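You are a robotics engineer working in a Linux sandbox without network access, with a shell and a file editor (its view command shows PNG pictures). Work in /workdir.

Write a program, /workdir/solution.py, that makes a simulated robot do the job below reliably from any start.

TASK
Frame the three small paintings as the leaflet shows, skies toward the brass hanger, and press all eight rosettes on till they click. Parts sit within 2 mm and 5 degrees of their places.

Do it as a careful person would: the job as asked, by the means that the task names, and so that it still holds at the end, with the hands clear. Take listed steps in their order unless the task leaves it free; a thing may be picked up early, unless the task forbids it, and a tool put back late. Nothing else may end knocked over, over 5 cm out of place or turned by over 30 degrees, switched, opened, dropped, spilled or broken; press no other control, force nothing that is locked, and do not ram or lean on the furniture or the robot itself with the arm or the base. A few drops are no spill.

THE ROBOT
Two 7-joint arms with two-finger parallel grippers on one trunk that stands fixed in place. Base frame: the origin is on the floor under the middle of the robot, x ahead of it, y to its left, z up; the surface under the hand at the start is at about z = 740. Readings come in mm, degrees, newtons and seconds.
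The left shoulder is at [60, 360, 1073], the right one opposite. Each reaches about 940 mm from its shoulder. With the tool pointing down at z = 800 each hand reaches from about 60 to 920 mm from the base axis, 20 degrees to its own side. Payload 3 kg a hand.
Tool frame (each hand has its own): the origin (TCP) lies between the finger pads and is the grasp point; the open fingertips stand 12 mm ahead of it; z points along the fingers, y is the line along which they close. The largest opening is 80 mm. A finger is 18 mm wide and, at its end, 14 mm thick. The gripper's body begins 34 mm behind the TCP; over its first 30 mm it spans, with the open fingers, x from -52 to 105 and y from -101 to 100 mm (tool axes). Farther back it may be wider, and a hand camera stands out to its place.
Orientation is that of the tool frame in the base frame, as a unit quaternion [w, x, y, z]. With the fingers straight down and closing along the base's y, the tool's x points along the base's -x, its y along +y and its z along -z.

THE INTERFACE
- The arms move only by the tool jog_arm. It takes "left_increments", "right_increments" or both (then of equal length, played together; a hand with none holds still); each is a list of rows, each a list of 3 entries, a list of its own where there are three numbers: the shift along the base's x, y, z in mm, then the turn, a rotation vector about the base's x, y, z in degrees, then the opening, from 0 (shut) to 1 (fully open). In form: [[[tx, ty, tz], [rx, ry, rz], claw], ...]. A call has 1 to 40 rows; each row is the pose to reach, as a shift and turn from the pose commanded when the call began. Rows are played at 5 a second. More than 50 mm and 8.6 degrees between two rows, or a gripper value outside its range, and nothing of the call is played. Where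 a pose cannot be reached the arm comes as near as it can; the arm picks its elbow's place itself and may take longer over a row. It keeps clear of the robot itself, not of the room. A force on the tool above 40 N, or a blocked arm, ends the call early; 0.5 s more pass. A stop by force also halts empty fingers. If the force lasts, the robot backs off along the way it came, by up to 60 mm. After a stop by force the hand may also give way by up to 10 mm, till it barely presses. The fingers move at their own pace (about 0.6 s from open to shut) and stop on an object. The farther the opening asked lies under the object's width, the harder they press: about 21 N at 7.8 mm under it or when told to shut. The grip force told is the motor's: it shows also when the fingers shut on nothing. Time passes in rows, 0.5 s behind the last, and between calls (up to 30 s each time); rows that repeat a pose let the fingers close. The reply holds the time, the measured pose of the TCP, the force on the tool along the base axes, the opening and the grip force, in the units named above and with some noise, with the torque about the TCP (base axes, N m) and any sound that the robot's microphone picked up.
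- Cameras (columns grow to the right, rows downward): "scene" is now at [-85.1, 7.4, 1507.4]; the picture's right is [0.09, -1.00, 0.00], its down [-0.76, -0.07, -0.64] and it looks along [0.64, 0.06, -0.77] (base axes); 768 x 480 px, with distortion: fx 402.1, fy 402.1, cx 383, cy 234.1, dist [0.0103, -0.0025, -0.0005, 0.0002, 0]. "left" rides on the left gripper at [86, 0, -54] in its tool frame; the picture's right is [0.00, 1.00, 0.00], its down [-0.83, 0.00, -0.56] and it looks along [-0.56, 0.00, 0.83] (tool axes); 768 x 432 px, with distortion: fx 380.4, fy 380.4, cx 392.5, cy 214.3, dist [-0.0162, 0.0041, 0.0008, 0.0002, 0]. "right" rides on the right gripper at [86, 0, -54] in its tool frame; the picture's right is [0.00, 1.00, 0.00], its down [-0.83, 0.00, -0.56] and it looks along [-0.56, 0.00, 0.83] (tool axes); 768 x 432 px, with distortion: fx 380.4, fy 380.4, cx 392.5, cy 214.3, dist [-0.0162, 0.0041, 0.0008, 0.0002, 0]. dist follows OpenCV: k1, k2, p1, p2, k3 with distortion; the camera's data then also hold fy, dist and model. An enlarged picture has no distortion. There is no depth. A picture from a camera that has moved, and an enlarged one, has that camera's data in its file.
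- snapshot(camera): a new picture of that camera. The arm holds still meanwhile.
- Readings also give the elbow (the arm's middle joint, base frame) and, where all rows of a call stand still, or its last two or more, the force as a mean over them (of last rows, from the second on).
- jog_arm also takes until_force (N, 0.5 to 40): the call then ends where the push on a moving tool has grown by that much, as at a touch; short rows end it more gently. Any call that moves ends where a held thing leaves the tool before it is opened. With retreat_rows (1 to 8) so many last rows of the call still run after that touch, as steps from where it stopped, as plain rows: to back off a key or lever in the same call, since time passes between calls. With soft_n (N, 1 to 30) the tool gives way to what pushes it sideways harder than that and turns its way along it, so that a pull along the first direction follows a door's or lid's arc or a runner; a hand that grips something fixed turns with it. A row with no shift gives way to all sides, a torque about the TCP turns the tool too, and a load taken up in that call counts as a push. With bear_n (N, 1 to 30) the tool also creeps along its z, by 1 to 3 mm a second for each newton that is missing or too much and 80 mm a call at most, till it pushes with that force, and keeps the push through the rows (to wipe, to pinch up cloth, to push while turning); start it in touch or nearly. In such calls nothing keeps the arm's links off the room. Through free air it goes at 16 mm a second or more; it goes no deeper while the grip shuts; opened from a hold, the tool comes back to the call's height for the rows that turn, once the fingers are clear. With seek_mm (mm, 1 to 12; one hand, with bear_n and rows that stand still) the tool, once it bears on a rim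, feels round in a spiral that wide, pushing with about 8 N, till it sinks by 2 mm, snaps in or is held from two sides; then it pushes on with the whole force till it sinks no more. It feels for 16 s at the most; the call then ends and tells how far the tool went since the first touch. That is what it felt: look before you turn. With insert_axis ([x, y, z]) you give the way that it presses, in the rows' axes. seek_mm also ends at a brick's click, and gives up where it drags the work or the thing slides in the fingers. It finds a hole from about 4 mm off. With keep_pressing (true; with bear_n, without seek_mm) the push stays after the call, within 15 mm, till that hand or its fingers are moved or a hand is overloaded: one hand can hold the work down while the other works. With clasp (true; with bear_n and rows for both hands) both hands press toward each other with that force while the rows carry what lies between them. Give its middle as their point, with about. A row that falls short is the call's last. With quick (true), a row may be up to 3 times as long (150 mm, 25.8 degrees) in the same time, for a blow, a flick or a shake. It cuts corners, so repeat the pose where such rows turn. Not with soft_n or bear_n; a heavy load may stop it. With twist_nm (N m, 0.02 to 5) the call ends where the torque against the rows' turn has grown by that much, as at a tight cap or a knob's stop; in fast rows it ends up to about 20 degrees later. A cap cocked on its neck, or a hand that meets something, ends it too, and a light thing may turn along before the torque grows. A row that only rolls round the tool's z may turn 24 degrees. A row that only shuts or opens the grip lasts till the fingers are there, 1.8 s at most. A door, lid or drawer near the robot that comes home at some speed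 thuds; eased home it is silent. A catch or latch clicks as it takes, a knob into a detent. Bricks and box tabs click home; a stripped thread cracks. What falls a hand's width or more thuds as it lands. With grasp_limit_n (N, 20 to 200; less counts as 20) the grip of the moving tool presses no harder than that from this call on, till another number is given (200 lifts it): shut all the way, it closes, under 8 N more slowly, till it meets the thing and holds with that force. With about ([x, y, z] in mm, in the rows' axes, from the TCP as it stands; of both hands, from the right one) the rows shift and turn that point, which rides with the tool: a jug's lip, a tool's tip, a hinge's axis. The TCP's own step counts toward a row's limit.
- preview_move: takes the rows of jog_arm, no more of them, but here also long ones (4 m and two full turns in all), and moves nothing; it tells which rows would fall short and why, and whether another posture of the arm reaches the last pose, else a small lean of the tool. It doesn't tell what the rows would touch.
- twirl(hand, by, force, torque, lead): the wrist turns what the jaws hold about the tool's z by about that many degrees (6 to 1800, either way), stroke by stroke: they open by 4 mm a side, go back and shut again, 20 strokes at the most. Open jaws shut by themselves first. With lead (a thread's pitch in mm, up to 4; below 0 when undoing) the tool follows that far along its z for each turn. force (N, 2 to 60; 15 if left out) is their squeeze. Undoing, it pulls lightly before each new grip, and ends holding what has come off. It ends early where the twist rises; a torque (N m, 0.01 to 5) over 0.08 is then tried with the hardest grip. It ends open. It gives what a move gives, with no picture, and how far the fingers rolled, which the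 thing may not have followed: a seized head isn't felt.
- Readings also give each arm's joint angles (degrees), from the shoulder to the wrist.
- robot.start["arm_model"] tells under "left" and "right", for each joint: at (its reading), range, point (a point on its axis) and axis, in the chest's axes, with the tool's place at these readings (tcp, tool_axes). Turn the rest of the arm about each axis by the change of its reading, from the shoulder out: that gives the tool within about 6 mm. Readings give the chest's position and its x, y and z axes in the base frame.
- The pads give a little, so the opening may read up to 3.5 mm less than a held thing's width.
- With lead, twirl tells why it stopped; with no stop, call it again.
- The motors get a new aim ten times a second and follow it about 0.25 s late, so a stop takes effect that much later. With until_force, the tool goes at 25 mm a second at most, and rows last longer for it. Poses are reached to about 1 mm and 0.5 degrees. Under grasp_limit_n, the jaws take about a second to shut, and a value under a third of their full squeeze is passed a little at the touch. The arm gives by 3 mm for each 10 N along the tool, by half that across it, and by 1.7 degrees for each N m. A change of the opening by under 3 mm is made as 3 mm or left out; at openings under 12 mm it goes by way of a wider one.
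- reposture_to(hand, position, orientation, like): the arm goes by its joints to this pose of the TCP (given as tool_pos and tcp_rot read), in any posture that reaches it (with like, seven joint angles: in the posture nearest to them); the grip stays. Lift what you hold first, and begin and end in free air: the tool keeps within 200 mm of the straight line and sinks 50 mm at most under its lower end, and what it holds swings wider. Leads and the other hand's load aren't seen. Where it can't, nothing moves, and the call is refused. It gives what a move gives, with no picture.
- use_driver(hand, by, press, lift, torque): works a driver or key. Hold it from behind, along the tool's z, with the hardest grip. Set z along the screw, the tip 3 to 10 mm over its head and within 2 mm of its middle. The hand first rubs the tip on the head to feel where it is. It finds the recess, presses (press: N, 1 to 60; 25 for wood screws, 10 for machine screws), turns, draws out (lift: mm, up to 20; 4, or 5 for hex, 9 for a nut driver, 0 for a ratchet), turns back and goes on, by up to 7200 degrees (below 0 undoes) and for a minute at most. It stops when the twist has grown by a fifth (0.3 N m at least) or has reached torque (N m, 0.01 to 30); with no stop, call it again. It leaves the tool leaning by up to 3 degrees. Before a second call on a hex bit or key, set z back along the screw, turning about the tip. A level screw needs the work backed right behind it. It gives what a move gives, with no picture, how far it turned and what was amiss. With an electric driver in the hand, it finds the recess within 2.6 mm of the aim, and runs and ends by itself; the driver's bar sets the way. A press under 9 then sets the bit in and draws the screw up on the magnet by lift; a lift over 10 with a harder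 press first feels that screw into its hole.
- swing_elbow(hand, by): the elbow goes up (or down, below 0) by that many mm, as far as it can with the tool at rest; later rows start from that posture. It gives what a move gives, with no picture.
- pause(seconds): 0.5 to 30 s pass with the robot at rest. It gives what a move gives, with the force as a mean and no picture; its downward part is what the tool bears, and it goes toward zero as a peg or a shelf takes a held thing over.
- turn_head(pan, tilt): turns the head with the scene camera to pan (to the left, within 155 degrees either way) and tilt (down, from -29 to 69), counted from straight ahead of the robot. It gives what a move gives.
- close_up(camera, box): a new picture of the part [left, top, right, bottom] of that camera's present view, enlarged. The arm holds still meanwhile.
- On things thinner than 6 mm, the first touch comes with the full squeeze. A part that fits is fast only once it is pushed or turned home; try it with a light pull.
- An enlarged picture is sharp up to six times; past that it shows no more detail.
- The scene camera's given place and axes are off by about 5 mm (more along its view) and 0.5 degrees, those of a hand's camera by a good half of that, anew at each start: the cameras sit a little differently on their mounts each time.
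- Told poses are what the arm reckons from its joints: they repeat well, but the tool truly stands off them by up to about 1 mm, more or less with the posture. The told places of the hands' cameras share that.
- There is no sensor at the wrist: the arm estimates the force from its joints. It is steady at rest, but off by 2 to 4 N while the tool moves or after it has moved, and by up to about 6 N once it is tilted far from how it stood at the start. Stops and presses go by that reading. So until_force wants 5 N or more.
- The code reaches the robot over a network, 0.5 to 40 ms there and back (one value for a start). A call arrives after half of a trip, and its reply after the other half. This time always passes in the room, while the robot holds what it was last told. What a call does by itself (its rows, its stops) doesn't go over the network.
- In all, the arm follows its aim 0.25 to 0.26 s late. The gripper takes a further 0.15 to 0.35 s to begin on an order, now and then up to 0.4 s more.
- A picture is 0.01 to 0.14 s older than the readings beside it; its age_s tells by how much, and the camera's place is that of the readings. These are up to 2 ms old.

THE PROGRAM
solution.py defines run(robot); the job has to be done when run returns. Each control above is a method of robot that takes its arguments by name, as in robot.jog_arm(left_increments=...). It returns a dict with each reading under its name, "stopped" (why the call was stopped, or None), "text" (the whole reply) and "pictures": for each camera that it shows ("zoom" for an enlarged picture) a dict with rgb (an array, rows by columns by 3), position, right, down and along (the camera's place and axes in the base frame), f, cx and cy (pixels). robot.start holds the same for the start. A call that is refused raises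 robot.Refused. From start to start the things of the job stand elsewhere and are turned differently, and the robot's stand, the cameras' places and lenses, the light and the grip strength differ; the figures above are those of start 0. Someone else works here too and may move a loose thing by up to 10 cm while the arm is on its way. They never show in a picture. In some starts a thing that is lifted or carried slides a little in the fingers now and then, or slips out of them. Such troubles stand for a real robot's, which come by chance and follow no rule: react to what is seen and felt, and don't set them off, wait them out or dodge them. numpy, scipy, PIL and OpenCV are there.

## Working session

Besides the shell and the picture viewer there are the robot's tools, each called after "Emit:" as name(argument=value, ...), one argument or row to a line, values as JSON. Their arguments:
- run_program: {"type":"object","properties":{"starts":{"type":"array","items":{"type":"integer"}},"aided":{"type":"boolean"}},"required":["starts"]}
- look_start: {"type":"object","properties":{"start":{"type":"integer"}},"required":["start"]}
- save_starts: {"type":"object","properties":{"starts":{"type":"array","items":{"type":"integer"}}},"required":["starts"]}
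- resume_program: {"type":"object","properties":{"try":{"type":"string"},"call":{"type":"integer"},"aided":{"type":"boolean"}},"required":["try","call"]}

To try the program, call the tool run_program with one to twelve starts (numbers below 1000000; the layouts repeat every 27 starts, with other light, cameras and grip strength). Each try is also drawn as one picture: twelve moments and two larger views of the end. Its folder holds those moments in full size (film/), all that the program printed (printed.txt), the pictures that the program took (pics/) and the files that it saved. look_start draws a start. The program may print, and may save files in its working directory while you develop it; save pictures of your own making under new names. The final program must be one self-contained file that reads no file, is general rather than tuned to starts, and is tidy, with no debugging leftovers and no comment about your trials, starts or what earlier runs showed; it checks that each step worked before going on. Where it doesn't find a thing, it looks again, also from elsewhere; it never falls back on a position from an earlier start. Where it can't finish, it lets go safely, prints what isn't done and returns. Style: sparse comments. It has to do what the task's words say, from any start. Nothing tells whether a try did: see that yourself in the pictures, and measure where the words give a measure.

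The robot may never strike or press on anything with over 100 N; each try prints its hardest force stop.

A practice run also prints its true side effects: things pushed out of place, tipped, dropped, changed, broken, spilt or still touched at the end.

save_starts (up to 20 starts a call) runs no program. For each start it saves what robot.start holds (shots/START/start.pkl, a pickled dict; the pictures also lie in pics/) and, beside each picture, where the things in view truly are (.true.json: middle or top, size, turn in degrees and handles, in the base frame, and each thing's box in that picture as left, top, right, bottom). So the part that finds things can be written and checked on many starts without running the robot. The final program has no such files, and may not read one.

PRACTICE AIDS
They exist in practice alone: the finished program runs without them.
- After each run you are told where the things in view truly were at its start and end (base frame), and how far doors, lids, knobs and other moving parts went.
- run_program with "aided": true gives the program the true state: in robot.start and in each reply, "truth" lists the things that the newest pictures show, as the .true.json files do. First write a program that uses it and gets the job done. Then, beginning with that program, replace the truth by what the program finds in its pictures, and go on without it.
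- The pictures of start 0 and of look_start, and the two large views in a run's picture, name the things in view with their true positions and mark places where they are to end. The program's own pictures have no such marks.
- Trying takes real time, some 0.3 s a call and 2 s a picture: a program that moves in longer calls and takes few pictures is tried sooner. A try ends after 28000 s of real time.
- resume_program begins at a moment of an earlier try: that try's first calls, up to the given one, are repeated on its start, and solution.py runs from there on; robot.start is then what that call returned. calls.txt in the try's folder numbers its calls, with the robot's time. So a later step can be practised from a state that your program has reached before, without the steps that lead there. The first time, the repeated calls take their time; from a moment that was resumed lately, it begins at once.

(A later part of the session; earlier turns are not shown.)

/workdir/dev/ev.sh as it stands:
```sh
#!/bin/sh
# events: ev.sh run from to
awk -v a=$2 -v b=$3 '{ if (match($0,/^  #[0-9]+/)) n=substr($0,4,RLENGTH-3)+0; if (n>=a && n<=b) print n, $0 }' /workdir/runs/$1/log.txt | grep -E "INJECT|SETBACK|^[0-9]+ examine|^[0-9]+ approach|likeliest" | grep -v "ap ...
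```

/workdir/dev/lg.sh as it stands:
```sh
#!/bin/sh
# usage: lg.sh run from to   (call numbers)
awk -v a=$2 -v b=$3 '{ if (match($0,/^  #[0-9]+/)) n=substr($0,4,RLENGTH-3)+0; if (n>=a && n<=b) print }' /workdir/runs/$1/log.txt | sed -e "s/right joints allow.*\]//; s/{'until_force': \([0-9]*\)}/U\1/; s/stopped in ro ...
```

```bash
cd /workdir; sed -n 1,360p src/d_job*
```

```text
# ---------------------------------------------------------------- the robot

class Setback(Exception):
    """A step did not work."""


class Arm:
    def __init__(self, robot, hand):
        self.robot, self.hand = robot, hand
        self.error = SAME
        self.held = self.rest_joints = self.view = None
        self.clicked = False
        self.read(robot.start)
        self.opening = min(80, self.width)

    def read(self, reply):
        w, x, y, z = reply[self.hand + "_tcp_rot"]
        turn = Rotation.from_quat([x, y, z, w]).as_rotvec(degrees=True)
        self.pose = self.aim = frame(reply[self.hand + "_tool_pos"], turn)
        self.width = reply[self.hand + "_gripper_width"]
        self.joints = np.array(reply[self.hand + "_joint angles"])
        self.clicked |= any(sound in reply["text"] for sound in ("snap", "click"))

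    def is_empty(self):
        return self.width < 9

    def play(self, poses, **options):
        """Go through the poses, one a row; tells whether a touch ended the move."""
        for first in range(0, len(poses), 26):
            batch = poses[first:first + 26]
            rows = [[(pose - self.aim)[:3, 3].tolist(), turn_of(pose @ inv(self.aim)).tolist(), self.opening / 80]
                    for pose in batch]
            reply = self.robot.jog_arm(**{self.hand + "_increments": rows}, **options)
            self.read(reply)
            if self.held and self.is_empty():
                raise Setback(f"the {self.held.shape.name} slipped out of the fingers")
            if reply["stopped"] and options:
                return True
            distance, angle = gap(self.pose, batch[-1])
            if reply["stopped"] or distance > 10 or angle > 2.5:
                raise Setback(f"the {self.hand} arm did not get there: {reply['stopped']}")
            if options:
                self.aim = batch[-1]
        return False

    def move(self, *goals, step=30, **options):
        poses = [self.pose]
        for goal in goals:
            poses += between(self.hand, poses[-1], goal, step)
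        return self.play(poses[1:] + poses[-1:], **options)

    def lift(self, by, **options):
        return self.move(raised(self.pose, by), **options)

    def press(self, *depths):
        """Press down harder and harder until there is a click."""
        for depth in depths:
            if not self.clicked:
                self.play([raised(self.pose, -depth * share) for share in (0.4, 0.6, 0.8, 0.9, 1, 1, 1, 0, 0)],
                          until_force=28)

    def sink(self, goal, top, bottom, sway):
        """Go down to a pose, swaying to all sides between two heights over it so as not to snag."""
        phases = np.arange(2 * (top - bottom)) * np.pi / 3
        sways = [flat(*sway * np.sin(a) * np.array([np.cos(0.3 * a), np.sin(0.3 * a)]), top - 0.5 * k) @ goal
                 for k, a in enumerate(phases)]
        return (self.move(raised(goal, top), step=3.5, until_force=9) or self.play(sways, until_force=14)
                or self.move(raised(goal, -1), step=2.5, until_force=9))

    def set_jaws(self, opening):
        self.opening = min(80, opening)
        self.play([self.pose] * 3)

    def let_go(self):
        self.held = None
        self.set_jaws(self.width + RELEASE + 1)

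    def travel(self, goal, terrain):
        """Go to a pose over the terrain; the way down is the caller's."""
        points = gripper_points(round(max(self.width, 0 if self.held else self.opening)))
        if self.held:
            points = np.vstack([points, apply(self.held.pose, skin(self.held.shape.bulk, 4, 0)),
                                apply(self.held.pose, self.held.shape.hull)])
        self.move(*route(self.hand, self.pose, goal, points, terrain))

    def rise(self):
        """Draw the empty hand up and away from the work."""
        if self.opening == 0 and not self.is_empty():
            self.let_go()
        if self.pose[2, 3] < 855:
            self.lift(860 - self.pose[2, 3])
        self.opening = 80

    def park(self, terrain):
        goal = flat(350, 650 * SIDE[self.hand], 1000) @ DOWN
        if gap(self.pose, goal)[0] > 20:
            with suppress(Setback):
                self.rise()
                self.travel(goal, terrain)
        if self.rest_joints is None:
            self.rest_joints = self.joints
        elif np.abs(self.joints - self.rest_joints).max() > 12:
            self.read(self.robot.reposture_to(hand=self.hand, position=goal[:3, 3].tolist(),
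                                              orientation=[0, 0, 1, 0], like=self.rest_joints.tolist()))

    def look(self):
        self.view = View(self.robot.snapshot(camera=self.hand)["pictures"][self.hand], self.error)
        return self.view

    def look_from(self, pose, terrain):
        self.opening = 80
        self.travel(pose, terrain)
        return self.look()

    def look_closely(self, point, zoom):
        """An enlarged picture about a point, after look() at the same pose."""
        half = np.divide(self.view.size, 2 * zoom)
        centre = np.clip(self.view.project(point), half, self.view.size - half)
        reply = self.robot.close_up(camera=self.hand, box=[*(centre - half).tolist(), *(centre + half).tolist()])
        return View(reply["pictures"]["zoom"], self.error)

    def fingers(self):
        return [Thing(make_fingers(self.width), self.pose)]

    def load(self):
        return Thing(self.held.shape, self.pose @ self.held.pose)

    def measure_load(self, view, others=()):
        """Find how the held part sits in the fingers; a larger slide needs better evidence."""
        kind, load, blockers = self.held.shape, self.load(), [*self.fingers(), *others]
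        if kind is ROSETTE:
            view = self.look_closely(middle(load), 3)
        pivot = (apply(inv(load.pose), self.pose[:3, 3])[0], 0, kind.size[2] - 4)
        fits = []
        for handicap, spread in ((0, (5, 2.5, 2, 1.5, 3, 2)), (0.12, (14, 3, 5, 3, 10, 4)), (0.15, (30, 3, 8, 3, 20, 4))):
            if all(support < 0.6 for _, support in fits):
                spread = (*spread[:5], 19) if kind is ROSETTE else spread
                pose, support = locate_one(view, load, spread, blockers, pivot)
                fits.append((pose, support - handicap))
        if is_tipped(load):
            fits += [(pose, support - 0.05) for pose, support in locate_fallen(view, load, blockers)]
        pose, support = max(fits, key=lambda fit: fit[1])
        if support < 0.33:
            raise Setback(f"the {kind.name} cannot be made out in the fingers")
        self.held = Thing(kind, inv(self.pose) @ pose)

    def centre_camera(self):
        """A held part lies midway between the fingers; what the camera shows beside that is its error."""
        pinch = (apply(inv(self.held.pose), (0, 0, 0))[0], 0, self.held.shape.size[2] - 4)
        shift = np.clip(-0.5 * apply(self.held.pose, pinch)[1], -0.7, 0.7)
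        self.error = flat(shift) @ self.error
        self.held = self.held._replace(pose=flat(y=shift) @ self.held.pose)


# ---------------------------------------------------------------- the job

# Heights over the seat: where a part meets the frame, where it may snag, and where it counts as in.
FITS = {LONG_RAIL: (25.5, 8, 2.6), SHORT_RAIL: (18, 13, 2.6), ROSETTE: (7.5, 0, 3.8),
        **dict.fromkeys(PAINTINGS, (3, 0, 1.8))}
PATIENCE = 14


class Job:
    def __init__(self, robot):
        self.robot = robot
        self.arms = {hand: Arm(robot, hand) for hand in SIDE}
        self.scene_error = SAME
        self.board = self.leaflet = None
        self.slots, self.placed, self.unclicked = [], [], []
        self.loose = []
        self.refined = []       # parts as a hand's camera measured them
        self.examined = []      # parts that only a hand's camera made out
        self.suspect = None     # the last part whose place came into doubt
        self.wary = False
        self.before = None      # the last top view in which no part was missing
        self.tried = []

    # -- what stands where

    def on_board(self, things):
        return [Thing(shape, self.board @ pose) for shape, pose in things]

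    def fixtures(self):
        things = [Thing(LEAFLET_BULK, self.leaflet)] if self.leaflet is not None else []
        if self.board is not None:
            things += self.on_board([Thing(BOARD, SAME), Thing(CLEATS, SAME), *self.placed])
        return things

    def terrain(self, without=None):
        return Terrain(self.fixtures() + [part for part in self.loose if part is not without])

    def open_slots(self):
        return [slot for slot in self.slots if not any(slot is done for done in self.placed)]

    def missing(self):
        return Counter(slot.shape for slot in self.open_slots()) - Counter(part.shape for part in self.loose)

    def is_known(self, part):
        return any(same_place(part, other) for other in self.loose + self.on_board(self.placed))

    def forget(self, part):
        for parts in (self.loose, self.refined, self.examined):
            parts[:] = [other for other in parts if not same_place(other, part)]

    # -- looking

    def park(self, but=None):
        for arm in self.arms.values():
            if arm is not but:
                arm.park(self.terrain())

    def scene_picture(self, points):
        wide = View(self.robot.start["pictures"]["scene"], self.scene_error)
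        pixels = np.clip(wide.project(points), 0, np.subtract(wide.size, 1))
        reply = self.robot.close_up(camera="scene", box=[*pixels.min(0).tolist(), *pixels.max(0).tolist()])
        return reply["pictures"]["zoom"]

    def table_view(self):
        self.park()
        return View(stitch([self.scene_picture(corners(box((255, 1035), span, (TABLE, TABLE + 18))))
                            for span in ((70, 770), (-640, 110))]), self.scene_error)

    def overviews(self):
        """The table as the hands' cameras see it from high up."""
        for arm, (x, y, turn) in itertools.product(self.arms.values(), ((680, 200, 45), (720, 100, -30))):
            self.park(but=arm)
            yield arm.look_from(vantage(arm.hand, (x, y * SIDE[arm.hand], TABLE), 330, turn), self.terrain())

    def survey(self):
        """Find all loose parts. While one is in doubt, whatever is new is left to a hand's camera."""
        top = TopView(self.table_view())
        top.blank(self.fixtures() + self.examined, 2)
        earlier, self.loose = self.loose, list(self.examined)
        self.loose += [next((known for known in self.refined if same_place(known, part)), part)
                       for part in find_parts(top, self.missing())
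                       if not self.wary or any(same_place(old, part) for old in earlier)]
        self.wary = False
        for kind in sorted(self.missing().elements(), key=lambda kind: -kind.size[0]):
            buried = [part for part in earlier if part.shape is kind and self.is_buried(part)]
            self.loose += buried[:1]
            if not buried:
                any(self.examine(*guess) for guess in self.guesses(kind, top))
        if not self.missing():
            self.before = top
        self.park()

    def doubt(self, part):
        self.forget(part)
        self.suspect, self.wary = part, True

    def is_buried(self, part):
        """Whether a fallen part may hide one that was seen before."""
        return not self.is_known(part) and any(overlap(part, other, 8) for other in self.loose if not lies_flat(other))

    def guesses(self, kind, top):
        """Where a missing part may lie, the likeliest first, each with the eye that saw it there."""
        if self.before:
            news = top.changes(self.before)
            news.blank(self.loose + self.on_board(slot for slot in self.placed if slot.shape is kind), 0)
            yield from ((Thing(kind, pose), top.view.eye) for pose, _ in news.hints(kind, 2))
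        if self.suspect and self.suspect.shape is kind:
            yield self.suspect, middle(self.suspect) + (0, 0, 1000)
        for top in itertools.chain([top], map(TopView, self.overviews())):
            top.blank(self.fixtures() + self.loose, 2)
            yield from ((Thing(kind, pose), top.view.eye) for pose, _ in top.hints(kind, 3))

    def examine(self, guess, eye):
        """Look from nearby for a part, however it lies; tells whether it is there."""
        def plausible(part):
            return (terrain.bears(part) and not self.is_known(part)
                    and (kind is not ROSETTE or is_brass(arm.view, middle(part))))

        kind, terrain = guess.shape, self.terrain()
        starts = [Thing(kind, along_ray(eye, middle(guess), TABLE + kind.size[2] / 2 + z) @ guess.pose)
                  for z in (2, 17, 32)]
        arm = self.arms["left" if middle(guess)[1] > 0 else "right"]
        self.park(but=arm)
        for turn in (45, -30):
            view = arm.look_from(vantage(arm.hand, middle(starts[1]), 90, turn), terrain)
            blockers = arm.fingers() + self.loose + self.on_board(self.placed)
            part, support = likeliest(view, starts, blockers, plausible)
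            if support > 0.45:
                view = arm.look_closely(middle(part), 3) if kind is ROSETTE else view
                part, support = likeliest(view, [part], blockers, plausible)
            if support > 0.62:
                self.examined.append(settle(part, view.eye))
                self.loose.append(self.examined[-1])
                return True
        return False

    # -- getting ready

    def find_board(self):
        for view in itertools.chain([self.table_view()], self.overviews()):
            fits = [locate_one(view, Thing(BOARD, pose), (14, 14, 15, 0.5, 0.5, 6))
                    for pose, _ in TopView(view).matches((130, 255), [PINE], range(-90, 90, 6), 4)]
            pose, support = max(fits, key=lambda fit: fit[1], default=(None, 0))
            if support > 0.5:
                self.board = level(pose)
                return
        raise Setback("the backing board was not found")

    def find_leaflet(self):
        """Note where the leaflet stands, and read the order of the paintings from it."""
        self.park()
        behind = flat(*self.board[:3, 3], wrap(yaw_of(self.board), 180))
        picture = self.scene_picture(apply(behind, corners(box((120, 420), 310, (0, 270)))))
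        for view in itertools.chain([View(picture, self.scene_error)], self.overviews()):
            fits = [locate_one(view, Thing(LEAFLET, behind @ flat(x, y)), (35, 45, 3, 0.5, 1, 9))
                    for x in (160, 215) for y in (-70, 0, 70)]
            pose, support = max(fits, key=lambda fit: fit[1])
            if support > 0.45:
                self.leaflet = level(pose)
                return read_leaflet(view, pose)
        raise Setback("the leaflet was not found")

    def calibrate_hand(self, arm):
        """Look at the board from three sides to learn how the hand's camera is mounted."""
        self.park(but=arm)
        sightings, terrain = [], self.terrain()
        for turn in (75, 0, -75):
            view = arm.look_from(vantage(arm.hand, self.board[:3, 3], 160, turn), terrain)
            seen, support = locate_one(view, Thing(BOARD, self.board), (25, 25, 14, 0.6, 0.6, 2), arm.fingers())
            if support > 0.6:
                sightings.append((view, seen))
        if len(sightings) < 2:
            raise Setback(f"the {arm.hand} camera did not find the board")
        board, arm.error = calibrate(sightings, self.board, (30, 30, 3), (2.5, 2.5, 5, 0.3, 0.3, 0.3))
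        return board

    def calibrate_head(self):
        view = self.table_view()
        seen, support = locate_one(view, Thing(BOARD, self.board), (25, 25, 15, 0.5, 0.5, 2))
        if support < 0.5:
            raise Setback("the head camera did not find the board")
        _, self.scene_error = calibrate([(view, seen)], self.board, (0.01,) * 3, (4, 4, 9, 0.5, 0.5, 0.5))
        self.board = self.board @ flat(yaw=hanger_turn(view, seen))

    def prepare(self):
        self.find_board()
        self.find_leaflet()
        self.board = level(np.mean([self.calibrate_hand(arm) for arm in self.arms.values()], axis=0))
        self.calibrate_head()
        self.slots = [Thing(kind, flat(0, y, 6)) for kind, y in zip(self.find_leaflet(), (75, 0, -75))]
        self.slots += [Thing(LONG_RAIL, flat(x, 0, 9, 90)) for x in (50, -50)]
        self.slots += [Thing(SHORT_RAIL, flat(0, y, 9)) for _, y in PINS[::2]]
        self.slots += [Thing(ROSETTE, flat(x, y, 27)) for x, y in PINS]

    # -- choosing the next move

    def dislike(self, hand, pose):
        """Extra cost of a grasp that was tried before or that needs a long turn of the wrist."""
        turn = abs(sum(wrist_twist(hand, pose)) - sum(wrist_twist(hand, self.arms[hand].pose)))
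        return turn / 400 + 1.5 * sum(np.all(np.less(gap(pose, other), 9)) for other in self.tried)

    def free_spots(self, kind, terrain):
        """Clear places on the table, with costs that are low where both hands reach well."""
        rails = self.on_board(slot for slot in self.slots if slot.shape in RAILS)
        sole = skin(kind.bulk, 10, 0)
        spots, clear = [], []
```

```bash
cd /workdir; sed -n 361,700p src/d_job*; cat exp/base.py exp/e22.py
```

```text
        for x, y, yaw in itertools.product(range(355, 790, 25), range(-425, 520, 25), range(0, kind.period, 45)):
            far = sum(max(0, norm((x, y) - shoulder(hand)[:2]) - 720) for hand in SIDE)
            spots.append((far / 25 + norm((x, y) - self.board[:2, 3]) / 300, Thing(kind, flat(x, y, TABLE, yaw))))
        for cost, spot in sorted(spots, key=lambda entry: entry[0]):
            if len(clear) < 60 and terrain.clearance(spot.pose, sole, 21) > -1:
                if not any(overlap(spot, rail, 30) for rail in rails):
                    clear.append((cost + 2 * (terrain.clearance(spot.pose, sole, 32) < -1), spot))
        return sorted(clear, key=lambda entry: entry[0])

    def plan_aside(self, part, hands=SIDE):
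        """Bring a part to lie upright where there is room."""
        kind, terrain = part.shape, self.terrain(part)
        spots, means = self.free_spots(kind, terrain), (terrain, hands, self.dislike)
        plan = NO_PLAN
        if not is_tipped(part):
            plan = best_plan("set_aside", part, grasps(part, *means), spots, terrain)._replace(slot=None)
        elif kind in RAILS and tipping(part) > 135:
            plan = plan_flip(part, tipped_grasps(part, kind.spots[-2:], *means), spots, terrain)
        elif kind in RAILS:
            plan = plan_roll(part, *means)
        if plan is NO_PLAN or plan.cost == np.inf:
            if not lies_flat(part):
                plan = plan_turn(part, tipped_grasps(part, kind.spots, *means), spots, terrain)
        return plan if plan.cost < (14 if lies_flat(part) else 40) else cheapest([plan, plan_drag(part, *means)])

    def plan_fit(self, part, slots, hands=SIDE):
        terrain = self.terrain(part)
        options = [(cost, slot, seat) for cost, slot in slots for seat in self.on_board([slot])
                   if slot.shape is part.shape
                   and not any(in_the_way(seat, other) for other in self.loose if other is not part)]
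        plan = best_plan("fit", part, grasps(part, terrain, hands, self.dislike),
                         [(cost, seat) for cost, _, seat in options], terrain)
        return plan._replace(slot=next((slot for _, slot, seat in options if seat is plan.slot), None))

    def choose(self):
        """The next move: right a fallen part, clear the frame's way, fit a part or make it easier to take."""
        plan = cheapest(self.plan_aside(part) for part in self.loose if not lies_flat(part))
        if plan.cost < np.inf:
            return plan
        kind = self.open_slots()[0].shape
        kinds = PAINTINGS if kind in PAINTINGS else (kind,)
        slots = [slot for slot in self.open_slots() if slot.shape in kinds]
        seats = self.on_board(slots)
        parts = [part for part in self.loose if part.shape in kinds and lies_flat(part)]
        if not parts:
            raise Setback(f"there is no {kind.name} within reach")
        obstacles = [part for part in self.loose
                     if part.shape not in kinds and any(in_the_way(seat, part) for seat in seats)]
        if not obstacles:
            bare = Terrain(self.fixtures())
            least = [min(cost + best_goal(hand, grip, seat, bare)[0] for hand in SIDE for cost, grip in grips(kind))
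                     for seat in seats]
            supply = np.mean([part.pose[1, 3] for part in parts])
            costs = [-abs(seat.pose[1, 3] - supply) / 400 - easiest for seat, easiest in zip(seats, least)]
            plan = cheapest(self.plan_fit(part, list(zip(costs, slots))) for part in parts)
            if plan.cost < 5:
                return plan
        plan = cheapest(map(self.plan_aside, obstacles or parts))
        if plan.cost == np.inf:
            raise Setback(f"the {(obstacles or parts)[0].shape.name} cannot be gripped")
        return plan

    # -- handling

    def inspect(self, arm, view, part):
        """Measure a part and its neighbours with the hand's camera."""
        found = None
        for other in [other for other in self.loose if overlap(part, other, 45)]:
            rest = [thing for thing in self.loose if thing is not other]
            seen, support = relocate(view, other, 13, arm.fingers() + rest + self.on_board(self.placed))
            seen = settle(seen, view.eye)
            sure = other is not part or any(same_place(other, known) for known in self.examined)
            if support > (0.5 if sure else 0.58 if other.shape is ROSETTE else 0.72):
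                if lies_flat(seen) or not lies_flat(other):
                    self.loose = [*rest, seen]
                    self.refined.insert(0, seen)
                    found = seen if other is part else found
        if found is None:
            raise Setback(f"the {part.shape.name} does not lie as it seemed to")
        return found

    def approach(self, arm, plan):
        """Bring the open fingers over a part, and plan anew with what the hand's camera shows."""
        view = arm.look_from(plan.grasp.pose @ flat(z=-70), self.terrain())
        part, hands = self.inspect(arm, view, plan.part), [arm.hand]
        plan = self.plan_fit(part, [(0, plan.slot)], hands) if plan.slot else self.plan_aside(part, hands)
        if plan.cost == np.inf:
            raise Setback(f"the {part.shape.name} needs another grip")
        arm.opening = min(80, plan.grasp.opening or 40)
        arm.travel(raised(plan.grasp.pose, 20), self.terrain())
        arm.move(raised(plan.grasp.pose, 20), until_force=8)
        view = arm.look()
        seen, support = relocate(view, part, 8, arm.fingers() + self.on_board(self.placed))
        shift = apply(along_ray(view.eye, middle(seen), middle(part)[2]), middle(seen)) - middle(part)
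        if support < 0.45 or norm(shift) > 5:
            raise Setback(f"the {part.shape.name} is not where it was")
        return plan._replace(grasp=plan.grasp._replace(pose=frame(shift) @ plan.grasp.pose))

    def pick(self, arm, plan):
        part, kind, grasp = plan.part, plan.part.shape, plan.grasp
        arm.move(raised(grasp.pose, 16), grasp.pose, step=4, until_force=7)
        if gap(arm.pose, grasp.pose)[0] > 3:
            raise Setback(f"the fingers met something beside the {kind.name}")
        arm.set_jaws(0)
        under, over = (10, 6 if kind in RAILS else 1.5) if is_tipped(part) else (3.5, 1.5)
        if not -under < arm.width - kind.size[1] < over:
            arm.set_jaws(grasp.opening)
            raise Setback(f"the fingers did not close on the {kind.name} alone")
        arm.held = Thing(kind, inv(grasp.grip))
        arm.lift(12, step=6)
        try:
            arm.measure_load(arm.look(), self.on_board(self.placed))
            if lies_flat(part) and gap(arm.held.pose, inv(grasp.grip))[0] > 8 + kind.size[0] / 40:
                raise Setback(f"the {kind.name} lies askew in the fingers")
        except Setback:
            arm.move(grasp.pose, until_force=6)
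            arm.let_go()
            raise
        if lies_flat(part):
            arm.centre_camera()

    def drag(self, arm, plan):
        arm.set_jaws(0)
        arm.move(raised(plan.grasp.pose, 7), until_force=7)
        arm.move(raised(plan.grasp.pose, -5), step=2, until_force=6)
        pressing = raised(arm.pose, -2.5)
        arm.move(pressing, plan.goal @ pressing, step=5, until_force=18)
        arm.lift(20)

    def roll(self, arm, plan):
        arm.set_jaws(0)
        if not arm.move(plan.grasp.pose, step=4, until_force=7):
            arm.move(plan.goal @ plan.grasp.pose, step=3, until_force=12)
        arm.lift(25)

    def flip(self, arm, plan):
        poses = swing(plan.goal, arm.held.shape, inv(arm.held.pose))
        arm.travel(raised(poses[0], 10), self.terrain())
        self.doubt(Thing(arm.held.shape, plan.goal))
        arm.held = None
        arm.move(*poses, step=8, until_force=25)
        arm.let_go()

    def set_aside(self, arm, plan=None):
        """Put the held part on a free spot, as nearly upright as the grip allows."""
        load, terrain = arm.load(), self.terrain()
        ways = [Grasp(0, arm.hand, arm.pose, None, inv(arm.held.pose))]
        spots = self.free_spots(load.shape, terrain)
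        plan = NO_PLAN if is_tipped(load) else best_plan("set_aside", load, ways, spots, terrain)
        if plan.cost == np.inf:
            plan = plan_turn(load, ways, spots, terrain)
        if plan.cost == np.inf:
            raise Setback(f"there is no room for the {load.shape.name}")
        tool = plan.goal @ inv(arm.held.pose)
        arm.travel(raised(tool, 12), terrain)
        arm.move(raised(tool, -1), until_force=6)
        self.loose.append(arm.load())
        if is_tipped(arm.load()):
            self.doubt(arm.load())
        arm.let_go()

    def measure_board(self, arm, view):
        blockers = arm.fingers() + ([arm.load()] if arm.held else [])
        group = [Thing(BOARD, SAME), *self.placed]
        pose, support = locate(view, group, self.board, (4, 4, 1.2, 0.3, 0.3, 1), blockers)
        if support < 0.5:
            wider = locate(view, group, self.board, (10, 10, 6, 2, 2, 3), blockers)
            pose, support = wider if wider[1] > support + 0.1 else (pose, support)
        if support < 0.35:
            raise Setback("the frame cannot be made out")
        self.board = level(pose) if pose[2, 3] < TABLE + 3 else pose
        return pose

    def sight(self, arm, twin):
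        """The seat of the held part as the hand's camera sees it, and how the part's rim lies against it."""
        view = arm.look()
        arm.measure_load(view, self.on_board([Thing(BOARD, SAME), *self.placed]))
        seat, load = self.measure_board(arm, view) @ twin, arm.load()
        if load.shape is ROSETTE:
            seat = seat @ flat(yaw=yaw_of(inv(seat) @ load.pose))
        return seat, rim_miss(seat, load)

    def line_up(self, arm, twin, height):
        """Bring the held part to a height right over its seat, by sight."""
        seat = self.board @ twin
        arm.travel(raised(seat, height) @ inv(arm.held.pose), self.terrain())
        for _ in range(4):
            if arm.move(raised(seat, height) @ inv(arm.held.pose), until_force=8):
                arm.lift(10)
            seat, miss = self.sight(arm, twin)
            if norm(miss[:, :2], axis=1).max() < 1 and np.ptp(miss[:, 2]) < 2:
                break
        return seat

    def lower(self, arm, twin):
        """Set the held part on its seat; tells whether it went in."""
        entry, top, allowed = FITS[arm.held.shape]
        seat = self.line_up(arm, twin, entry + 6)
        arm.move(raised(seat, entry + 3) @ inv(arm.held.pose), until_force=8)
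        for sway in (1.5, 2.5):
            arm.sink(seat @ inv(arm.held.pose), top, allowed - 1, sway)
            if arm.held.shape is ROSETTE and arm.clicked:
                return True
            seen, miss = self.sight(arm, twin)
            if miss[:, 2].max() < allowed:
                return True
            top = miss[:, 2].max() + 1.5
            seat = seen @ level(inv(seen) @ arm.load().pose, 0)
            arm.move(raised(seat, top) @ inv(arm.held.pose), step=3)
        arm.lift(entry + 6 - top, step=6)
        return False

    def fit(self, arm, plan):
        slot, twin = plan.slot, inv(self.board) @ plan.goal
        arm.clicked = False
        if not any(self.lower(arm, twin) for _ in range(3)):
            raise Setback(f"the {slot.shape.name} does not go in")
        self.placed.append(slot)
        if slot.shape is ROSETTE:
            self.snap_on(arm, slot)
        else:
            arm.let_go()
        arm.lift(60)
        if slot.shape is not ROSETTE or not arm.clicked:
            self.check(arm, slot, twin)

    def snap_on(self, arm, slot):
        """Press a rosette home: first as it is held, then with the shut fingertips."""
        crown = apply(arm.load().pose, (0, 0, ROSETTE.size[2]))
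        tool = frame(crown - apply(arm.pose, (0, 0, 12))) @ arm.pose
        arm.held = None
        self.unclicked.append(slot)
        arm.press(15)
        arm.let_go()
        if not arm.clicked:
            arm.lift(20)
            arm.set_jaws(0)
            arm.move(raised(tool, 6), raised(tool, -3), step=3, until_force=8)
            arm.press(13, 17, 21)
        if arm.clicked:
            self.unclicked.pop()

    def check(self, arm, slot, twin):
        """See that a part sits on its seat with the hand off; else it counts as loose again."""
        arm.set_jaws(80)
        view, kind = arm.look(), slot.shape
        seat = self.measure_board(arm, view) @ twin
        blockers = arm.fingers() + self.on_board(self.placed[:-1])
        pose, support = locate_one(view, Thing(kind, seat), (3, 3, 4, 2, 2, 19 if kind is ROSETTE else 2), blockers)
        miss = rim_miss(seat, Thing(kind, pose))
        if support < 0.55 or norm(miss[:, :2], axis=1).max() > 2 or miss[:, 2].max() > 2.2:
            self.placed.pop()
            self.unclicked = [other for other in self.unclicked if other is not slot]
            self.doubt(Thing(kind, seat))
            raise Setback(f"the {kind.name} does not sit right")

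    # -- the whole

    def empty_hands(self):
        for arm in self.arms.values():
            if arm.held:
                arm.read(self.robot.pause(seconds=1))
            if arm.held and arm.is_empty():
                self.doubt(arm.load())
                arm.held = None
            elif arm.held:
                self.set_aside(arm)

    def step(self):
        self.empty_hands()
        self.survey()
        plan = self.choose()
        arm = self.arms[plan.grasp.hand]
        try:
            plan = self.approach(arm, plan)
            if plan.grasp.opening:
                self.pick(arm, plan)
        except Setback:
            self.tried.append(plan.grasp.pose)
            self.doubt(plan.part)
            raise
        self.forget(plan.part)
        if not plan.grasp.opening:
            self.tried.append(plan.grasp.pose)
            self.doubt(plan.part)
        getattr(self, plan.act)(arm, plan)

    def withdraw(self):
        troubles = Setback, self.robot.Refused
        with suppress(*troubles):
            self.empty_hands()
        for arm in self.arms.values():
            with suppress(*troubles):
                if arm.held:
                    arm.move(raised(arm.pose, TABLE + 13 - arm.pose[2, 3]), until_force=6)
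                    arm.let_go()
            with suppress(*troubles):
                arm.park(self.terrain())

    def work(self):
        idle = 0
        while idle < PATIENCE and (self.open_slots() or not self.slots):
            done = len(self.placed)
            try:
                self.step() if self.slots else self.prepare()
            except (Setback, self.robot.Refused) as trouble:
                self.note(trouble)
            idle = 0 if len(self.placed) > done else idle + 1
        self.withdraw()

    def note(self, trouble):
        print("Setback:", trouble)

    def report(self):
        undone = [f"{count} x {kind.name} not fitted"
                  for kind, count in Counter(slot.shape for slot in self.open_slots()).items()]
        undone += [f"{len(self.unclicked)} x rosette not clicked"] * bool(self.unclicked)
        undone += ["the frame and its leaflet were not made out"] * (not self.slots)
        print("Not done: " + ", ".join(undone) if undone else "The frame is assembled.")


def run(robot):
    job = Job(robot)
    job.work()
    job.report()

def resumed(robot, board, leaflet, errors, nplaced):
    robot.start['pictures'] = robot.snapshot(camera='scene')['pictures']
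    job = Job(robot)
    job.board = flat(*board); job.leaflet = job.board @ flat(*leaflet)
    for a, e in zip(job.arms.values(), errors): a.error = frame(e[:3], e[3:])
    job.slots = [Thing(kind, flat(0, y, 6)) for kind, y in zip(PAINTINGS, (75, 0, -75))]
    job.slots += [Thing(LONG_RAIL, flat(x, 0, 9, 90)) for x in (50, -50)]
    job.slots += [Thing(SHORT_RAIL, flat(0, y, 9)) for _, y in PINS[::2]]
    job.slots += [Thing(ROSETTE, flat(x, y, 27)) for x, y in PINS]
    job.placed = job.slots[:nplaced]
    view = job.table_view()
    seen, q = locate(view, [Thing(BOARD, SAME), *job.placed], job.board, (25, 25, 15, .5, .5, 2))
    _, job.scene_error = calibrate([(view, seen)], job.board, (0.01,) * 3, (4, 4, 9, 0.5, 0.5, 0.5))
    return job

def take(job, kind):
    part = min((p for p in job.loose if p.shape is kind and lies_flat(p)), key=lambda p: norm(middle(p)[:2] - (520, 0)))
    plan = job.plan_aside(part)
    arm = job.arms[plan.grasp.hand]
    plan = job.approach(arm, plan); job.pick(arm, plan); job.forget(plan.part)
    return arm

def tidy(job, n=8):
    acts = []
    for k in range(n):
        try:
            job.empty_hands(); job.survey()
            if all(lies_flat(p) for p in job.loose) and not job.missing():
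                break
            survey, job.survey = job.survey, lambda: None
            acts.append('%d' % max(tipping(p) for p in job.loose) if not job.missing() else 'missing')
            try:
                if job.missing(): continue
                plan = job.choose()
                if plan.act == 'fit': acts.append('noplan'); break
                acts.append(plan.act)
                job.step()
            finally: job.survey = survey
        except Setback as e:
            log('SETBACK', e); acts.append('!')
    else: acts.append('GAVE UP')
    log('TIDY', acts); print(DBG['n'], ' '.join(acts))
    return acts

def experiment(robot):
    job = resumed(robot, (659.25, 180.4, 740, -0.3), (206.38, -16.71, 0, 0.56), [[0.36, 0.08, -11.68, -0.02, -0.09, -0.09], [0.96, 1.61, 1.56, -0.16, -0.23, 0.37]], 9)
    rng = np.random.default_rng(SEED)
    job.survey()
    for k in range(12):
        try:
            arm = take(job, ROSETTE)
            bay = rng.choice([75, 0, -75])
            x, y = [(rng.choice([-1, 1]) * rng.uniform(33, 39), bay + rng.uniform(-25, 25)), (rng.uniform(-38, 38), bay + rng.choice([-1, 1]) * rng.uniform(20, 26)), (rng.uniform(-38, 38), rng.choice([-1, 1]) * rng.uniform(124, 131)), (rng.choice([-1, 1]) * rng.uniform(61, 67), bay + rng.uniform(-20, 20))][k % 4]
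            goal = job.board @ flat(x, y, 45, yaw_of(arm.load().pose))
            arm.travel(goal @ inv(arm.held.pose), job.terrain())
            log('INJECTED DROP', x, y)
            job.doubt(arm.load()); arm.held = None; arm.set_jaws(40)
        except Setback as e:
            log('SETBACK', e)
        if tidy(job)[-1:] in (['GAVE UP'], ['noplan']): break
SEED = 1
```

```bash
cd /workdir; dev/ev.sh 020_start7 0 400 | head -60; ls runs/020_start7 runs/020_start7/film | head -60; cat src/z_debug.py
```

```text
10 approach SET_ASIDE rosette at [623.2 -41.7 746.7 -16.5] tip 0 foot 0.0 -> [530. 50.] cost 0.6 right tool [623.5 -41.3 755. 1.4] open 36 grip [ 0. 15. 0.] 
17 SETBACK the right arm did not get there: None
35 fit4 likeliest #36 q 0.0 None 2.5s
37 fit4 likeliest #38 q 0.0 None 2.9s
37 examine rosette guess [1012. -275. 746.7 0. ] -> False T [866.0, -303.0, 845.0] yaw -167.0 tilt 3 z [838.0, 853.0] 
39 fit4 likeliest #40 q 0.0 None 2.5s
41 fit4 likeliest #42 q 0.0 None 2.6s
41 examine rosette guess [ 896. -287. 746.7 0. ] -> False T [874.0, -305.0, 845.0] yaw -167.0 tilt 3 z [838.0, 852.0] 
43 fit4 likeliest #44 q 0.0 None 2.5s
45 fit4 likeliest #46 q 0.0 None 2.5s
45 examine rosette guess [ 968. -271. 746.7 0. ] -> False T [868.0, -297.0, 845.0] yaw -166.0 tilt 3 z [838.0, 853.0] 
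53 fit4 likeliest #54 q 0.0 None 2.6s
55 fit5 likeliest #56 q 0.3 rosette at [818.7 59.4 759.7 156.0] tip 36 foot 20.6 2.6s
55 examine rosette guess [840. 105. 746.7 0. ] -> False T [815.0, 49.0, 747.0] yaw 117.0 tilt 0 z [740.0, 753.0] 
57 fit5 likeliest #58 q 0.0 None 2.7s
59 fit5 likeliest #60 q 0.0 None 2.6s
59 examine rosette guess [844. 229. 746.7 0. ] -> False T [815.0, 49.0, 747.0] yaw 117.0 tilt 0 z [740.0, 753.0] 
61 fit5 likeliest #62 q 0.0 None 2.6s
63 fit5 likeliest #64 q 0.0 None 2.6s
63 examine rosette guess [840. 189. 746.7 0. ] -> False T [815.0, 49.0, 747.0] yaw 117.0 tilt 0 z [740.0, 753.0] 
84 fit6 likeliest #85 q 0.7 rosette at [803.6 52.1 761.8 -86.7] tip 31 foot 23.0 2.2s
84 fit7 likeliest #86 q 0.4 rosette at [ 804.7 51.7 760.9 -116.9] tip 30 foot 21.3 1.5s
87 fit8 likeliest #88 q 0.6 rosette at [813.5 56.9 761.3 169.8] tip 27 foot 21.0 2.2s
87 fit9 likeliest #89 q 0.4 rosette at [813.8 56.4 757.9 59.8] tip 155 foot 29.6 1.2s
87 examine rosette guess [820. 45. 746.7 0. ] -> False T [815.0, 49.0, 747.0] yaw 117.0 tilt 0 z [740.0, 753.0] 
94 fit10 likeliest #95 q 0.5 rosette at [ 608.5 -278.8 741.5 161.6] tip 6 foot -3.7 2.6s
94 fit11 likeliest #96 q 0.6 rosette at [ 608.4 -278.9 742.6 92.6] tip 145 foot 14.3 1.1s
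97 fit12 likeliest #98 q 0.5 rosette at [ 609.0 -286.7 751.3 -0.6] tip 150 foot 24.0 2.6s
97 fit13 likeliest #99 q 0.5 rosette at [ 606.4 -288.5 762.7 -13.3] tip 27 foot 22.7 1.5s
97 examine rosette guess [ 620. -279. 746.7 0. ] -> False T [652.0, -198.0, 747.0] yaw 124.0 tilt 0 z [740.0, 753.0] 
104 fit13 likeliest #105 q 0.0 None 2.5s
106 fit14 likeliest #107 q 0.6 rosette at [532.1 132.7 758.9 111.3] tip 23 foot 18.2 2.6s
106 fit15 likeliest #108 q 0.5 rosette at [532.6 134.0 761.7 145.8] tip 24 foot 20.6 1.2s
106 examine rosette guess [536. 133. 746.7 0. ] -> False T [529.0, 126.0, 747.0] yaw 127.0 tilt 0 z [740.0, 753.0] 
128 fit16 likeliest #129 q 0.4 rosette at [825.6 43.7 740.2 59.5] tip 105 foot 12.1 2.2s
130 fit17 likeliest #131 q 0.4 rosette at [814.6 58.5 758.6 -57.8] tip 83 foot 29.0 2.3s
130 fit18 likeliest #132 q 0.5 rosette at [ 813.0 58.2 763.1 -156.2] tip 27 foot 22.1 1.1s
130 examine rosette guess [820. 49. 746.7 0. ] -> False T [815.0, 49.0, 747.0] yaw 117.0 tilt 0 z [740.0, 753.0] 
137 fit19 likeliest #138 q 0.6 rosette at [ 608.6 -278.6 742.6 -52.2 ] tip 18 foot -0.1 2.5s
137 fit20 likeliest #139 q 0.6 rosette at [ 608.4 -279.3 742.4 61.5] tip 146 foot 15.8 1.0s
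140 fit21 likeliest #141 q 0.6 rosette at [ 607.3 -284.1 754.5 -86.4] tip 17 foot 12.2 2.5s
140 fit22 likeliest #142 q 0.4 rosette at [ 605.7 -284.4 756.0 60.9] tip 17 foot 13.1 1.3s
140 examine rosette guess [ 620. -279. 746.7 0. ] -> False T [652.0, -198.0, 747.0] yaw 124.0 tilt 0 z [740.0, 753.0] 
147 fit22 likeliest #148 q 0.0 None 2.2s
149 fit23 likeliest #150 q 0.6 rosette at [532.2 132.4 758.4 144.0] tip 23 foot 16.7 2.4s
149 fit24 likeliest #151 q 0.5 rosette at [532.9 134.1 761.8 177.1] tip 24 foot 21.0 1.3s
149 examine rosette guess [536. 133. 746.7 0. ] -> False T [529.0, 126.0, 747.0] yaw 127.0 tilt 0 z [740.0, 753.0] 
171 fit25 likeliest #172 q 0.2 rosette at [ 808.9 45.0 761.5 -138.2] tip 92 foot 34.7 2.3s
173 fit26 likeliest #174 q 0.7 rosette at [ 813.4 55.6 759.1 -157.1 ] tip 24 foot 18.1 2.2s
173 fit27 likeliest #175 q 0.4 rosette at [ 812.7 58.1 763.6 -154.2] tip 26 foot 22.9 1.3s
173 examine rosette guess [820. 45. 746.7 0. ] -> False T [815.0, 49.0, 747.0] yaw 117.0 tilt 0 z [740.0, 753.0] 
180 fit28 likeliest #181 q 0.5 rosette at [ 609.7 -278.6 742.8 -118.6] tip 31 foot 4.5 2.9s
180 fit29 likeliest #182 q 0.3 rosette at [ 610.7 -279.6 741.7 74.6] tip 91 foot 13.5 1.1s
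183 fit30 likeliest #184 q 0.7 rosette at [ 608.1 -281.7 750.7 158.5 ] tip 144 foot 22.6 2.9s
183 fit31 likeliest #185 q 0.3 rosette at [ 607.3 -285.1 752.7 27.1] tip 77 foot 21.7 1.5s
183 examine rosette guess [ 620. -279. 746.7 0. ] -> False T [652.0, -198.0, 747.0] yaw 124.0 tilt 0 z [740.0, 753.0] 
190 fit31 likeliest #191 q 0.0 None 2.7s
192 fit32 likeliest #193 q 0.7 rosette at [531.7 131.9 757.5 177.6] tip 21 foot 16.2 2.6s
192 fit33 likeliest #194 q 0.4 rosette at [532.6 133.5 760.8 176.4] tip 24 foot 20.2 1.7s
192 examine rosette guess [536. 133. 746.7 0. ] -> False T [529.0, 126.0, 747.0] yaw 127.0 tilt 0 z [740.0, 753.0] 
runs/020_start7:
calls.txt
film
film.png
fit001.jpg
fit002.jpg
fit003.jpg
fit004.jpg
fit005.jpg
fit006.jpg
fit007.jpg
fit008.jpg
fit009.jpg
fit010.jpg
fit011.jpg
fit012.jpg
fit013.jpg
fit014.jpg
fit015.jpg
fit016.jpg
fit017.jpg
fit018.jpg
fit019.jpg
fit020.jpg
fit021.jpg
fit022.jpg
fit023.jpg
fit024.jpg
fit025.jpg
fit026.jpg
fit027.jpg
fit028.jpg
fit029.jpg
fit030.jpg
fit031.jpg
fit032.jpg
fit033.jpg
fit034.jpg
fit035.jpg
fit036.jpg
fit037.jpg
fit038.jpg
fit039.jpg
fit040.jpg
fit041.jpg
fit042.jpg
fit043.jpg
fit044.jpg
fit045.jpg
fit046.jpg
fit047.jpg
fit048.jpg
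fit049.jpg
fit050.jpg
fit051.jpg
fit052.jpg
fit053.jpg
fit054.jpg
fit055.jpg
fit056.jpg


# ======== debug ========
import time, traceback, sys, os, pickle
np.set_printoptions(precision=2, suppress=True, linewidth=220)
LOG = open('log.txt', 'w')
DBG = dict(truth=[], n=0, pic=0, img=0)
def log(*a):
    print(*a, file=LOG, flush=True)
def p6(T): return np.r_[T[:3, 3], turn_of(T)]
def true_near(name, pos):
    c = [t for t in DBG['truth'] if name.split()[0] in t['name']]
    if not c: return ''
    t = min(c, key=lambda t: norm(np.array(t['centre'][:2]) - pos[:2]))
    return 'truth %s yaw %s tilt %s z %s' % (t['centre'], t['yaw'], t['tilt'], t['foot_top_z'])
class Spy:
    def __init__(s, robot): s.r = robot; s.start = robot.start; s.Refused = robot.Refused
    def __getattr__(s, name):
        def call(**kw):
            DBG['n'] += 1
            r = getattr(s.r, name)(**kw)
            if r.get('truth'):
                DBG['truth'] = r['truth']
                pickle.dump((DBG['n'], r['truth']), TRUTHLOG); TRUTHLOG.flush()
            extra = [l[:230] for l in r['text'].split('\n') if not l.startswith(('left', 'right', 'chest', 'head', 'time', 'stop'))]
            if name in ('snapshot', 'close_up'):
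                DBG['last_pic'] = DBG['n']
                return r
            h = kw.get('hand') or ('left' if 'left_increments' in kw else 'right')
            opts = {k: v for k, v in kw.items() if not k.endswith('increments') and name == 'jog_arm'}
            rows = kw.get(h + '_increments', [[0, 0, 0]])
            log('  #%d %s %s n%d' % (DBG['n'], name[:4], h[0], len(rows)), np.array(rows[-1][0]), opts or '', '->', r[h + '_tool_pos'], 'w', r[h + '_gripper_width'], 'F', r[h + '_force'], 't', r['time'], r['stopped'] or '', *extra)
            return r
        return call
_locate = locate
def locate(view, group, pose, spread, blockers=()):
    out, q = _locate(view, group, pose, spread, blockers)
    caller = [f.name for f in traceback.extract_stack()[-5:-1] if f.name not in ('locate_one', '<listcomp>', 'relocate')][-1]
    if caller not in ('find_parts', 'locate_fallen'):
        name = getattr(group[0].shape, 'name', 'board' if group[0].shape is BOARD else 'leaflet')
        at = out @ group[0].pose
        DBG['img'] += 1
        log('    fit%d %s %s q %.2f d' % (DBG['img'], caller, name, q), p6(inv(pose) @ out), 'at', np.r_[at[:3, 3], yaw_of(at)], true_near(name, at[:3, 3]) if caller in ('inspect', 'check', 'approach') else '')
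        if name != 'leaflet':
            im = np.ascontiguousarray((np.clip(view.rgb / 255, 0, 1) ** .75 * 255).astype('u1')[:, :, ::-1])
            P, D = visible_edges(view, group, out, blockers)
            for u, v in view.project(P, out): im[int(round(v)), int(round(u))] = (0, 255, 0)
            cv2.imwrite('fit%03d.jpg' % DBG['img'], im, [1, 88])
            pickle.dump(dict(call=DBG['last_pic'], told=view.told, cam=view.pose, lens=view.lens, name=name, pose=pose, spread=spread, out=out), FITLOG); FITLOG.flush()
    return out, q
FITLOG = open('fits.pkl', 'wb'); TRUTHLOG = open('truth.pkl', 'wb')
def spy(cls, name, show=None):
    f = getattr(cls, name)
    def g(s, *a, **k):
        t0 = time.time(); r = f(s, *a, **k)
        if show: log(name, show(s, r, *a), '(%.1fs)' % (time.time() - t0))
        return r
    setattr(cls, name, g)
def show_part(p):
    return '%s at %s tip %.0f foot %.1f' % (p.shape.name, np.r_[middle(p), heading(p)], tipping(p), foot_height(p) - TABLE)
def show_plan(s, p, *a):
    return '%s %s -> %s cost %.1f %s tool %s open %.0f grip %s' % (p.act.upper(), show_part(p.part), (p.slot.pose if p.slot else p.goal)[:2, 3], p.cost, p.grasp.hand, np.r_[p.grasp.pose[:3, 3], yaw_of(p.grasp.pose)], p.grasp.opening, turn_of(p.grasp.pose @ DOWN) if p.grasp.grip is None else np.r_[p.grasp.grip[0, 3], p.grasp.grip[2, 3], 180 - lean_of(p.grasp.grip)])
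spy(Job, 'choose', show_plan); spy(Job, 'approach', show_plan)
spy(Job, 'examine', lambda s, r, g, eye: '%s guess %s -> %s %s' % (g.shape.name, np.r_[middle(g), heading(g)], r and show_part(s.examined[-1]), true_near(g.shape.name, middle(g))))
def save_fit(view, group, out, blockers):
    DBG['img'] += 1
    im = np.ascontiguousarray((np.clip(view.rgb / 255, 0, 1) ** .75 * 255).astype('u1')[:, :, ::-1])
    P, D = visible_edges(view, group, out, blockers)
    for u, v in view.project(P, out): im[int(round(v)), int(round(u))] = (0, 255, 0)
    cv2.imwrite('fit%03d.jpg' % DBG['img'], im, [1, 88])
_likeliest = likeliest
def likeliest(view, starts, blockers, terrain):
    t0 = time.time()
    part, q = _likeliest(view, starts, blockers, terrain)
    if part: save_fit(view, [Thing(part.shape, SAME)], part.pose, blockers)
    log('    fit%d likeliest #%d q %.2f' % (DBG['img'], DBG['last_pic'], q), part and show_part(part), '%.1fs' % (time.time() - t0))
    return part, q
spy(Job, 'survey', lambda s, r: '%d loose of %d, %d examined' % (len(s.loose), len(s.open_slots()), len(s.examined)))
spy(Job, 'calibrate_head', lambda s, r: 'scene error %s' % p6(s.scene_error))
spy(Job, 'prepare', lambda s, r: (p6(s.board), p6(inv(s.board) @ s.leaflet), [k.shape.name for k in s.slots[:3]], [p6(a.error) for a in s.arms.values()]))
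spy(Arm, 'measure_load', lambda s, r, *a: 'tool in part %s tip %.0f' % (p6(inv(s.held.pose) @ DOWN), tipping(s.load())))
spy(Job, 'sight', lambda s, r, arm, *a: '%s xy %.2f top %.2f' % (p6(inv(r[0]) @ arm.load().pose), norm(r[1][:, :2], axis=1).max(), r[1][:, 2].max()))
Job.note = lambda s, t: (log('SETBACK', t), print(DBG['n'], t))
_run = run
def run(robot):
    t0 = time.time()
    try: _run(Spy(robot))
    except Exception: log(traceback.format_exc()); print('EXC', traceback.format_exc()[-200:])
    log('END %.0fs calls %d' % (time.time() - t0, DBG['n']))
```

```bash
cd /workdir; sh dev/lg.sh 020_start7 8 36 260
```

```text
 #9 jog_ r n5 [ 7.48 1.12 -49.6 ] -> [623.5, -41.5, 775.3] w 35.7 F [0.6, -1.6, 2.4] t 886.9 
 #10 jog_ r n2 [-0.22 -0.28 -0.3 ] U8 -> [623.8, -42.5, 775.1] w 35.7 F [0.3, -1.5, 1.4] t 887.8 
 fit3 approach rosette q 0.89 d [ 0.09 0.46 0.08 -0.01 0.04 -0.28] at [623.49 -41.36 740.08 -16.79] truth [624.0, -44.0, 747.0] yaw 110.0 tilt 0 z [740.0, 753.0]
approach SET_ASIDE rosette at [623.28 -41.78 746.7 -16.51] tip 0 foot 0.0 -> [530. 50.] cost 0.6 right tool [623.57 -41.36 755. 1.49] open 36 grip [ 0. 15. 0.] (10.5s)
 #12 jog_ r n7 [ 0.3 0.42 -20. ] U7 -> [623.6, -42.2, 754.8] w 35.7 F [0.3, -2.2, -0.3] t 889.9 
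 #13 jog_ r n3 [ 0.03 -0.84 -0.2 ] -> [623.6, -42.2, 754.8] w 18.1 F [0.3, -2.2, -0.3] t 891.0 
 #14 jog_ r n3 [ 0. 0. 12.] -> [624.2, -43.0, 766.5] w 18.1 F [1.0, -0.5, -0.5] t 892.1 
 fit4 measure_load rosette q 0.81 d [ -1.12 1.52 1.33 0.06 1.03 -17.47] at [622.82 -41.52 752.83 -15.75] 
measure_load tool in part [ 1.45 -1.12 13.7 -0.06 -1.03 17.47] tip 1 (0.9s)
 #17 jog_ r n13 [ 74.73 204.47 32.19] -> [689.7, 141.6, 795.7] w 18.1 F [1.3, -1.6, 0.5] t 895.4 
SETBACK the right arm did not get there: None
 #18 paus r n1 0 -> [689.8, 141.6, 795.9] w 18.1 F [1.4, -1.6, 0.4] t 896.9 
 #19 jog_ r n11 [-158.52 -92.2 -12.91] -> [531.0, 49.8, 783.4] w 18.1 F [0.6, -0.3, 1.9] t 899.9 
 #20 jog_ r n3 [ 0.28 -0.4 -30.71] U6 -> [531.8, 49.2, 754.8] w 18.1 F [-0.1, -1.2, 0.9] t 901.9 TOUCH
 #21 jog_ r n3 [0. 0. 0.] -> [531.7, 49.2, 754.8] w 23.2 F [-0.3, -1.2, 0.8] t 903.4 
 #22 jog_ r n5 [ 0. 0. 105.2] -> [531.9, 49.0, 860.1] w 23.2 F [1.8, -0.7, 0.8] t 905.0 
 #23 jog_ r n26 [-133.75 -513.97 102.87] -> [397.7, -464.9, 963.0] w 80.0 F [0.3, 0.2, 0.3] t 911.3 
 #24 jog_ r n10 [ -47.7 -185.1 37. ] -> [349.7, -649.5, 1000.1] w 80.0 F [0.3, -1.6, 1.6] t 913.8 
 #27 jog_ l n23 [ 181.75 -411.67 70. ] -> [531.8, 237.9, 1070.3] w 80.0 F [-1.4, 0.8, 1.6] t 919.2 
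 #29 jog_ l n16 [205.52 14.12 -0.3 ] -> [736.8, 252.2, 1069.4] w 80.0 F [0.0, 2.1, 1.1] t 923.1 
 #31 jog_ l n26 [-371.92 382.5 -66.73] -> [365.3, 634.7, 1003.2] w 80.0 F [-0.2, 0.9, 1.2] t 928.9 
 #32 jog_ l n2 [-15.3 15.3 -3.2] -> [349.7, 650.1, 999.8] w 80.0 F [0.6, 0.3, 2.0] t 929.8 
 #33 jog_ r n23 [182.15 411.27 69.9 ] -> [532.4, -237.9, 1070.2] w 80.0 F [-0.3, -0.4, 0.0] t 935.0 
 #35 jog_ r n20 [ 310.97 -49.57 -216.5 ] -> [843.1, -288.6, 853.7] w 80.0 F [0.9, -0.6, 0.9] t 939.8 
 fit4 likeliest #36 q 0.00 None 2.5s
```

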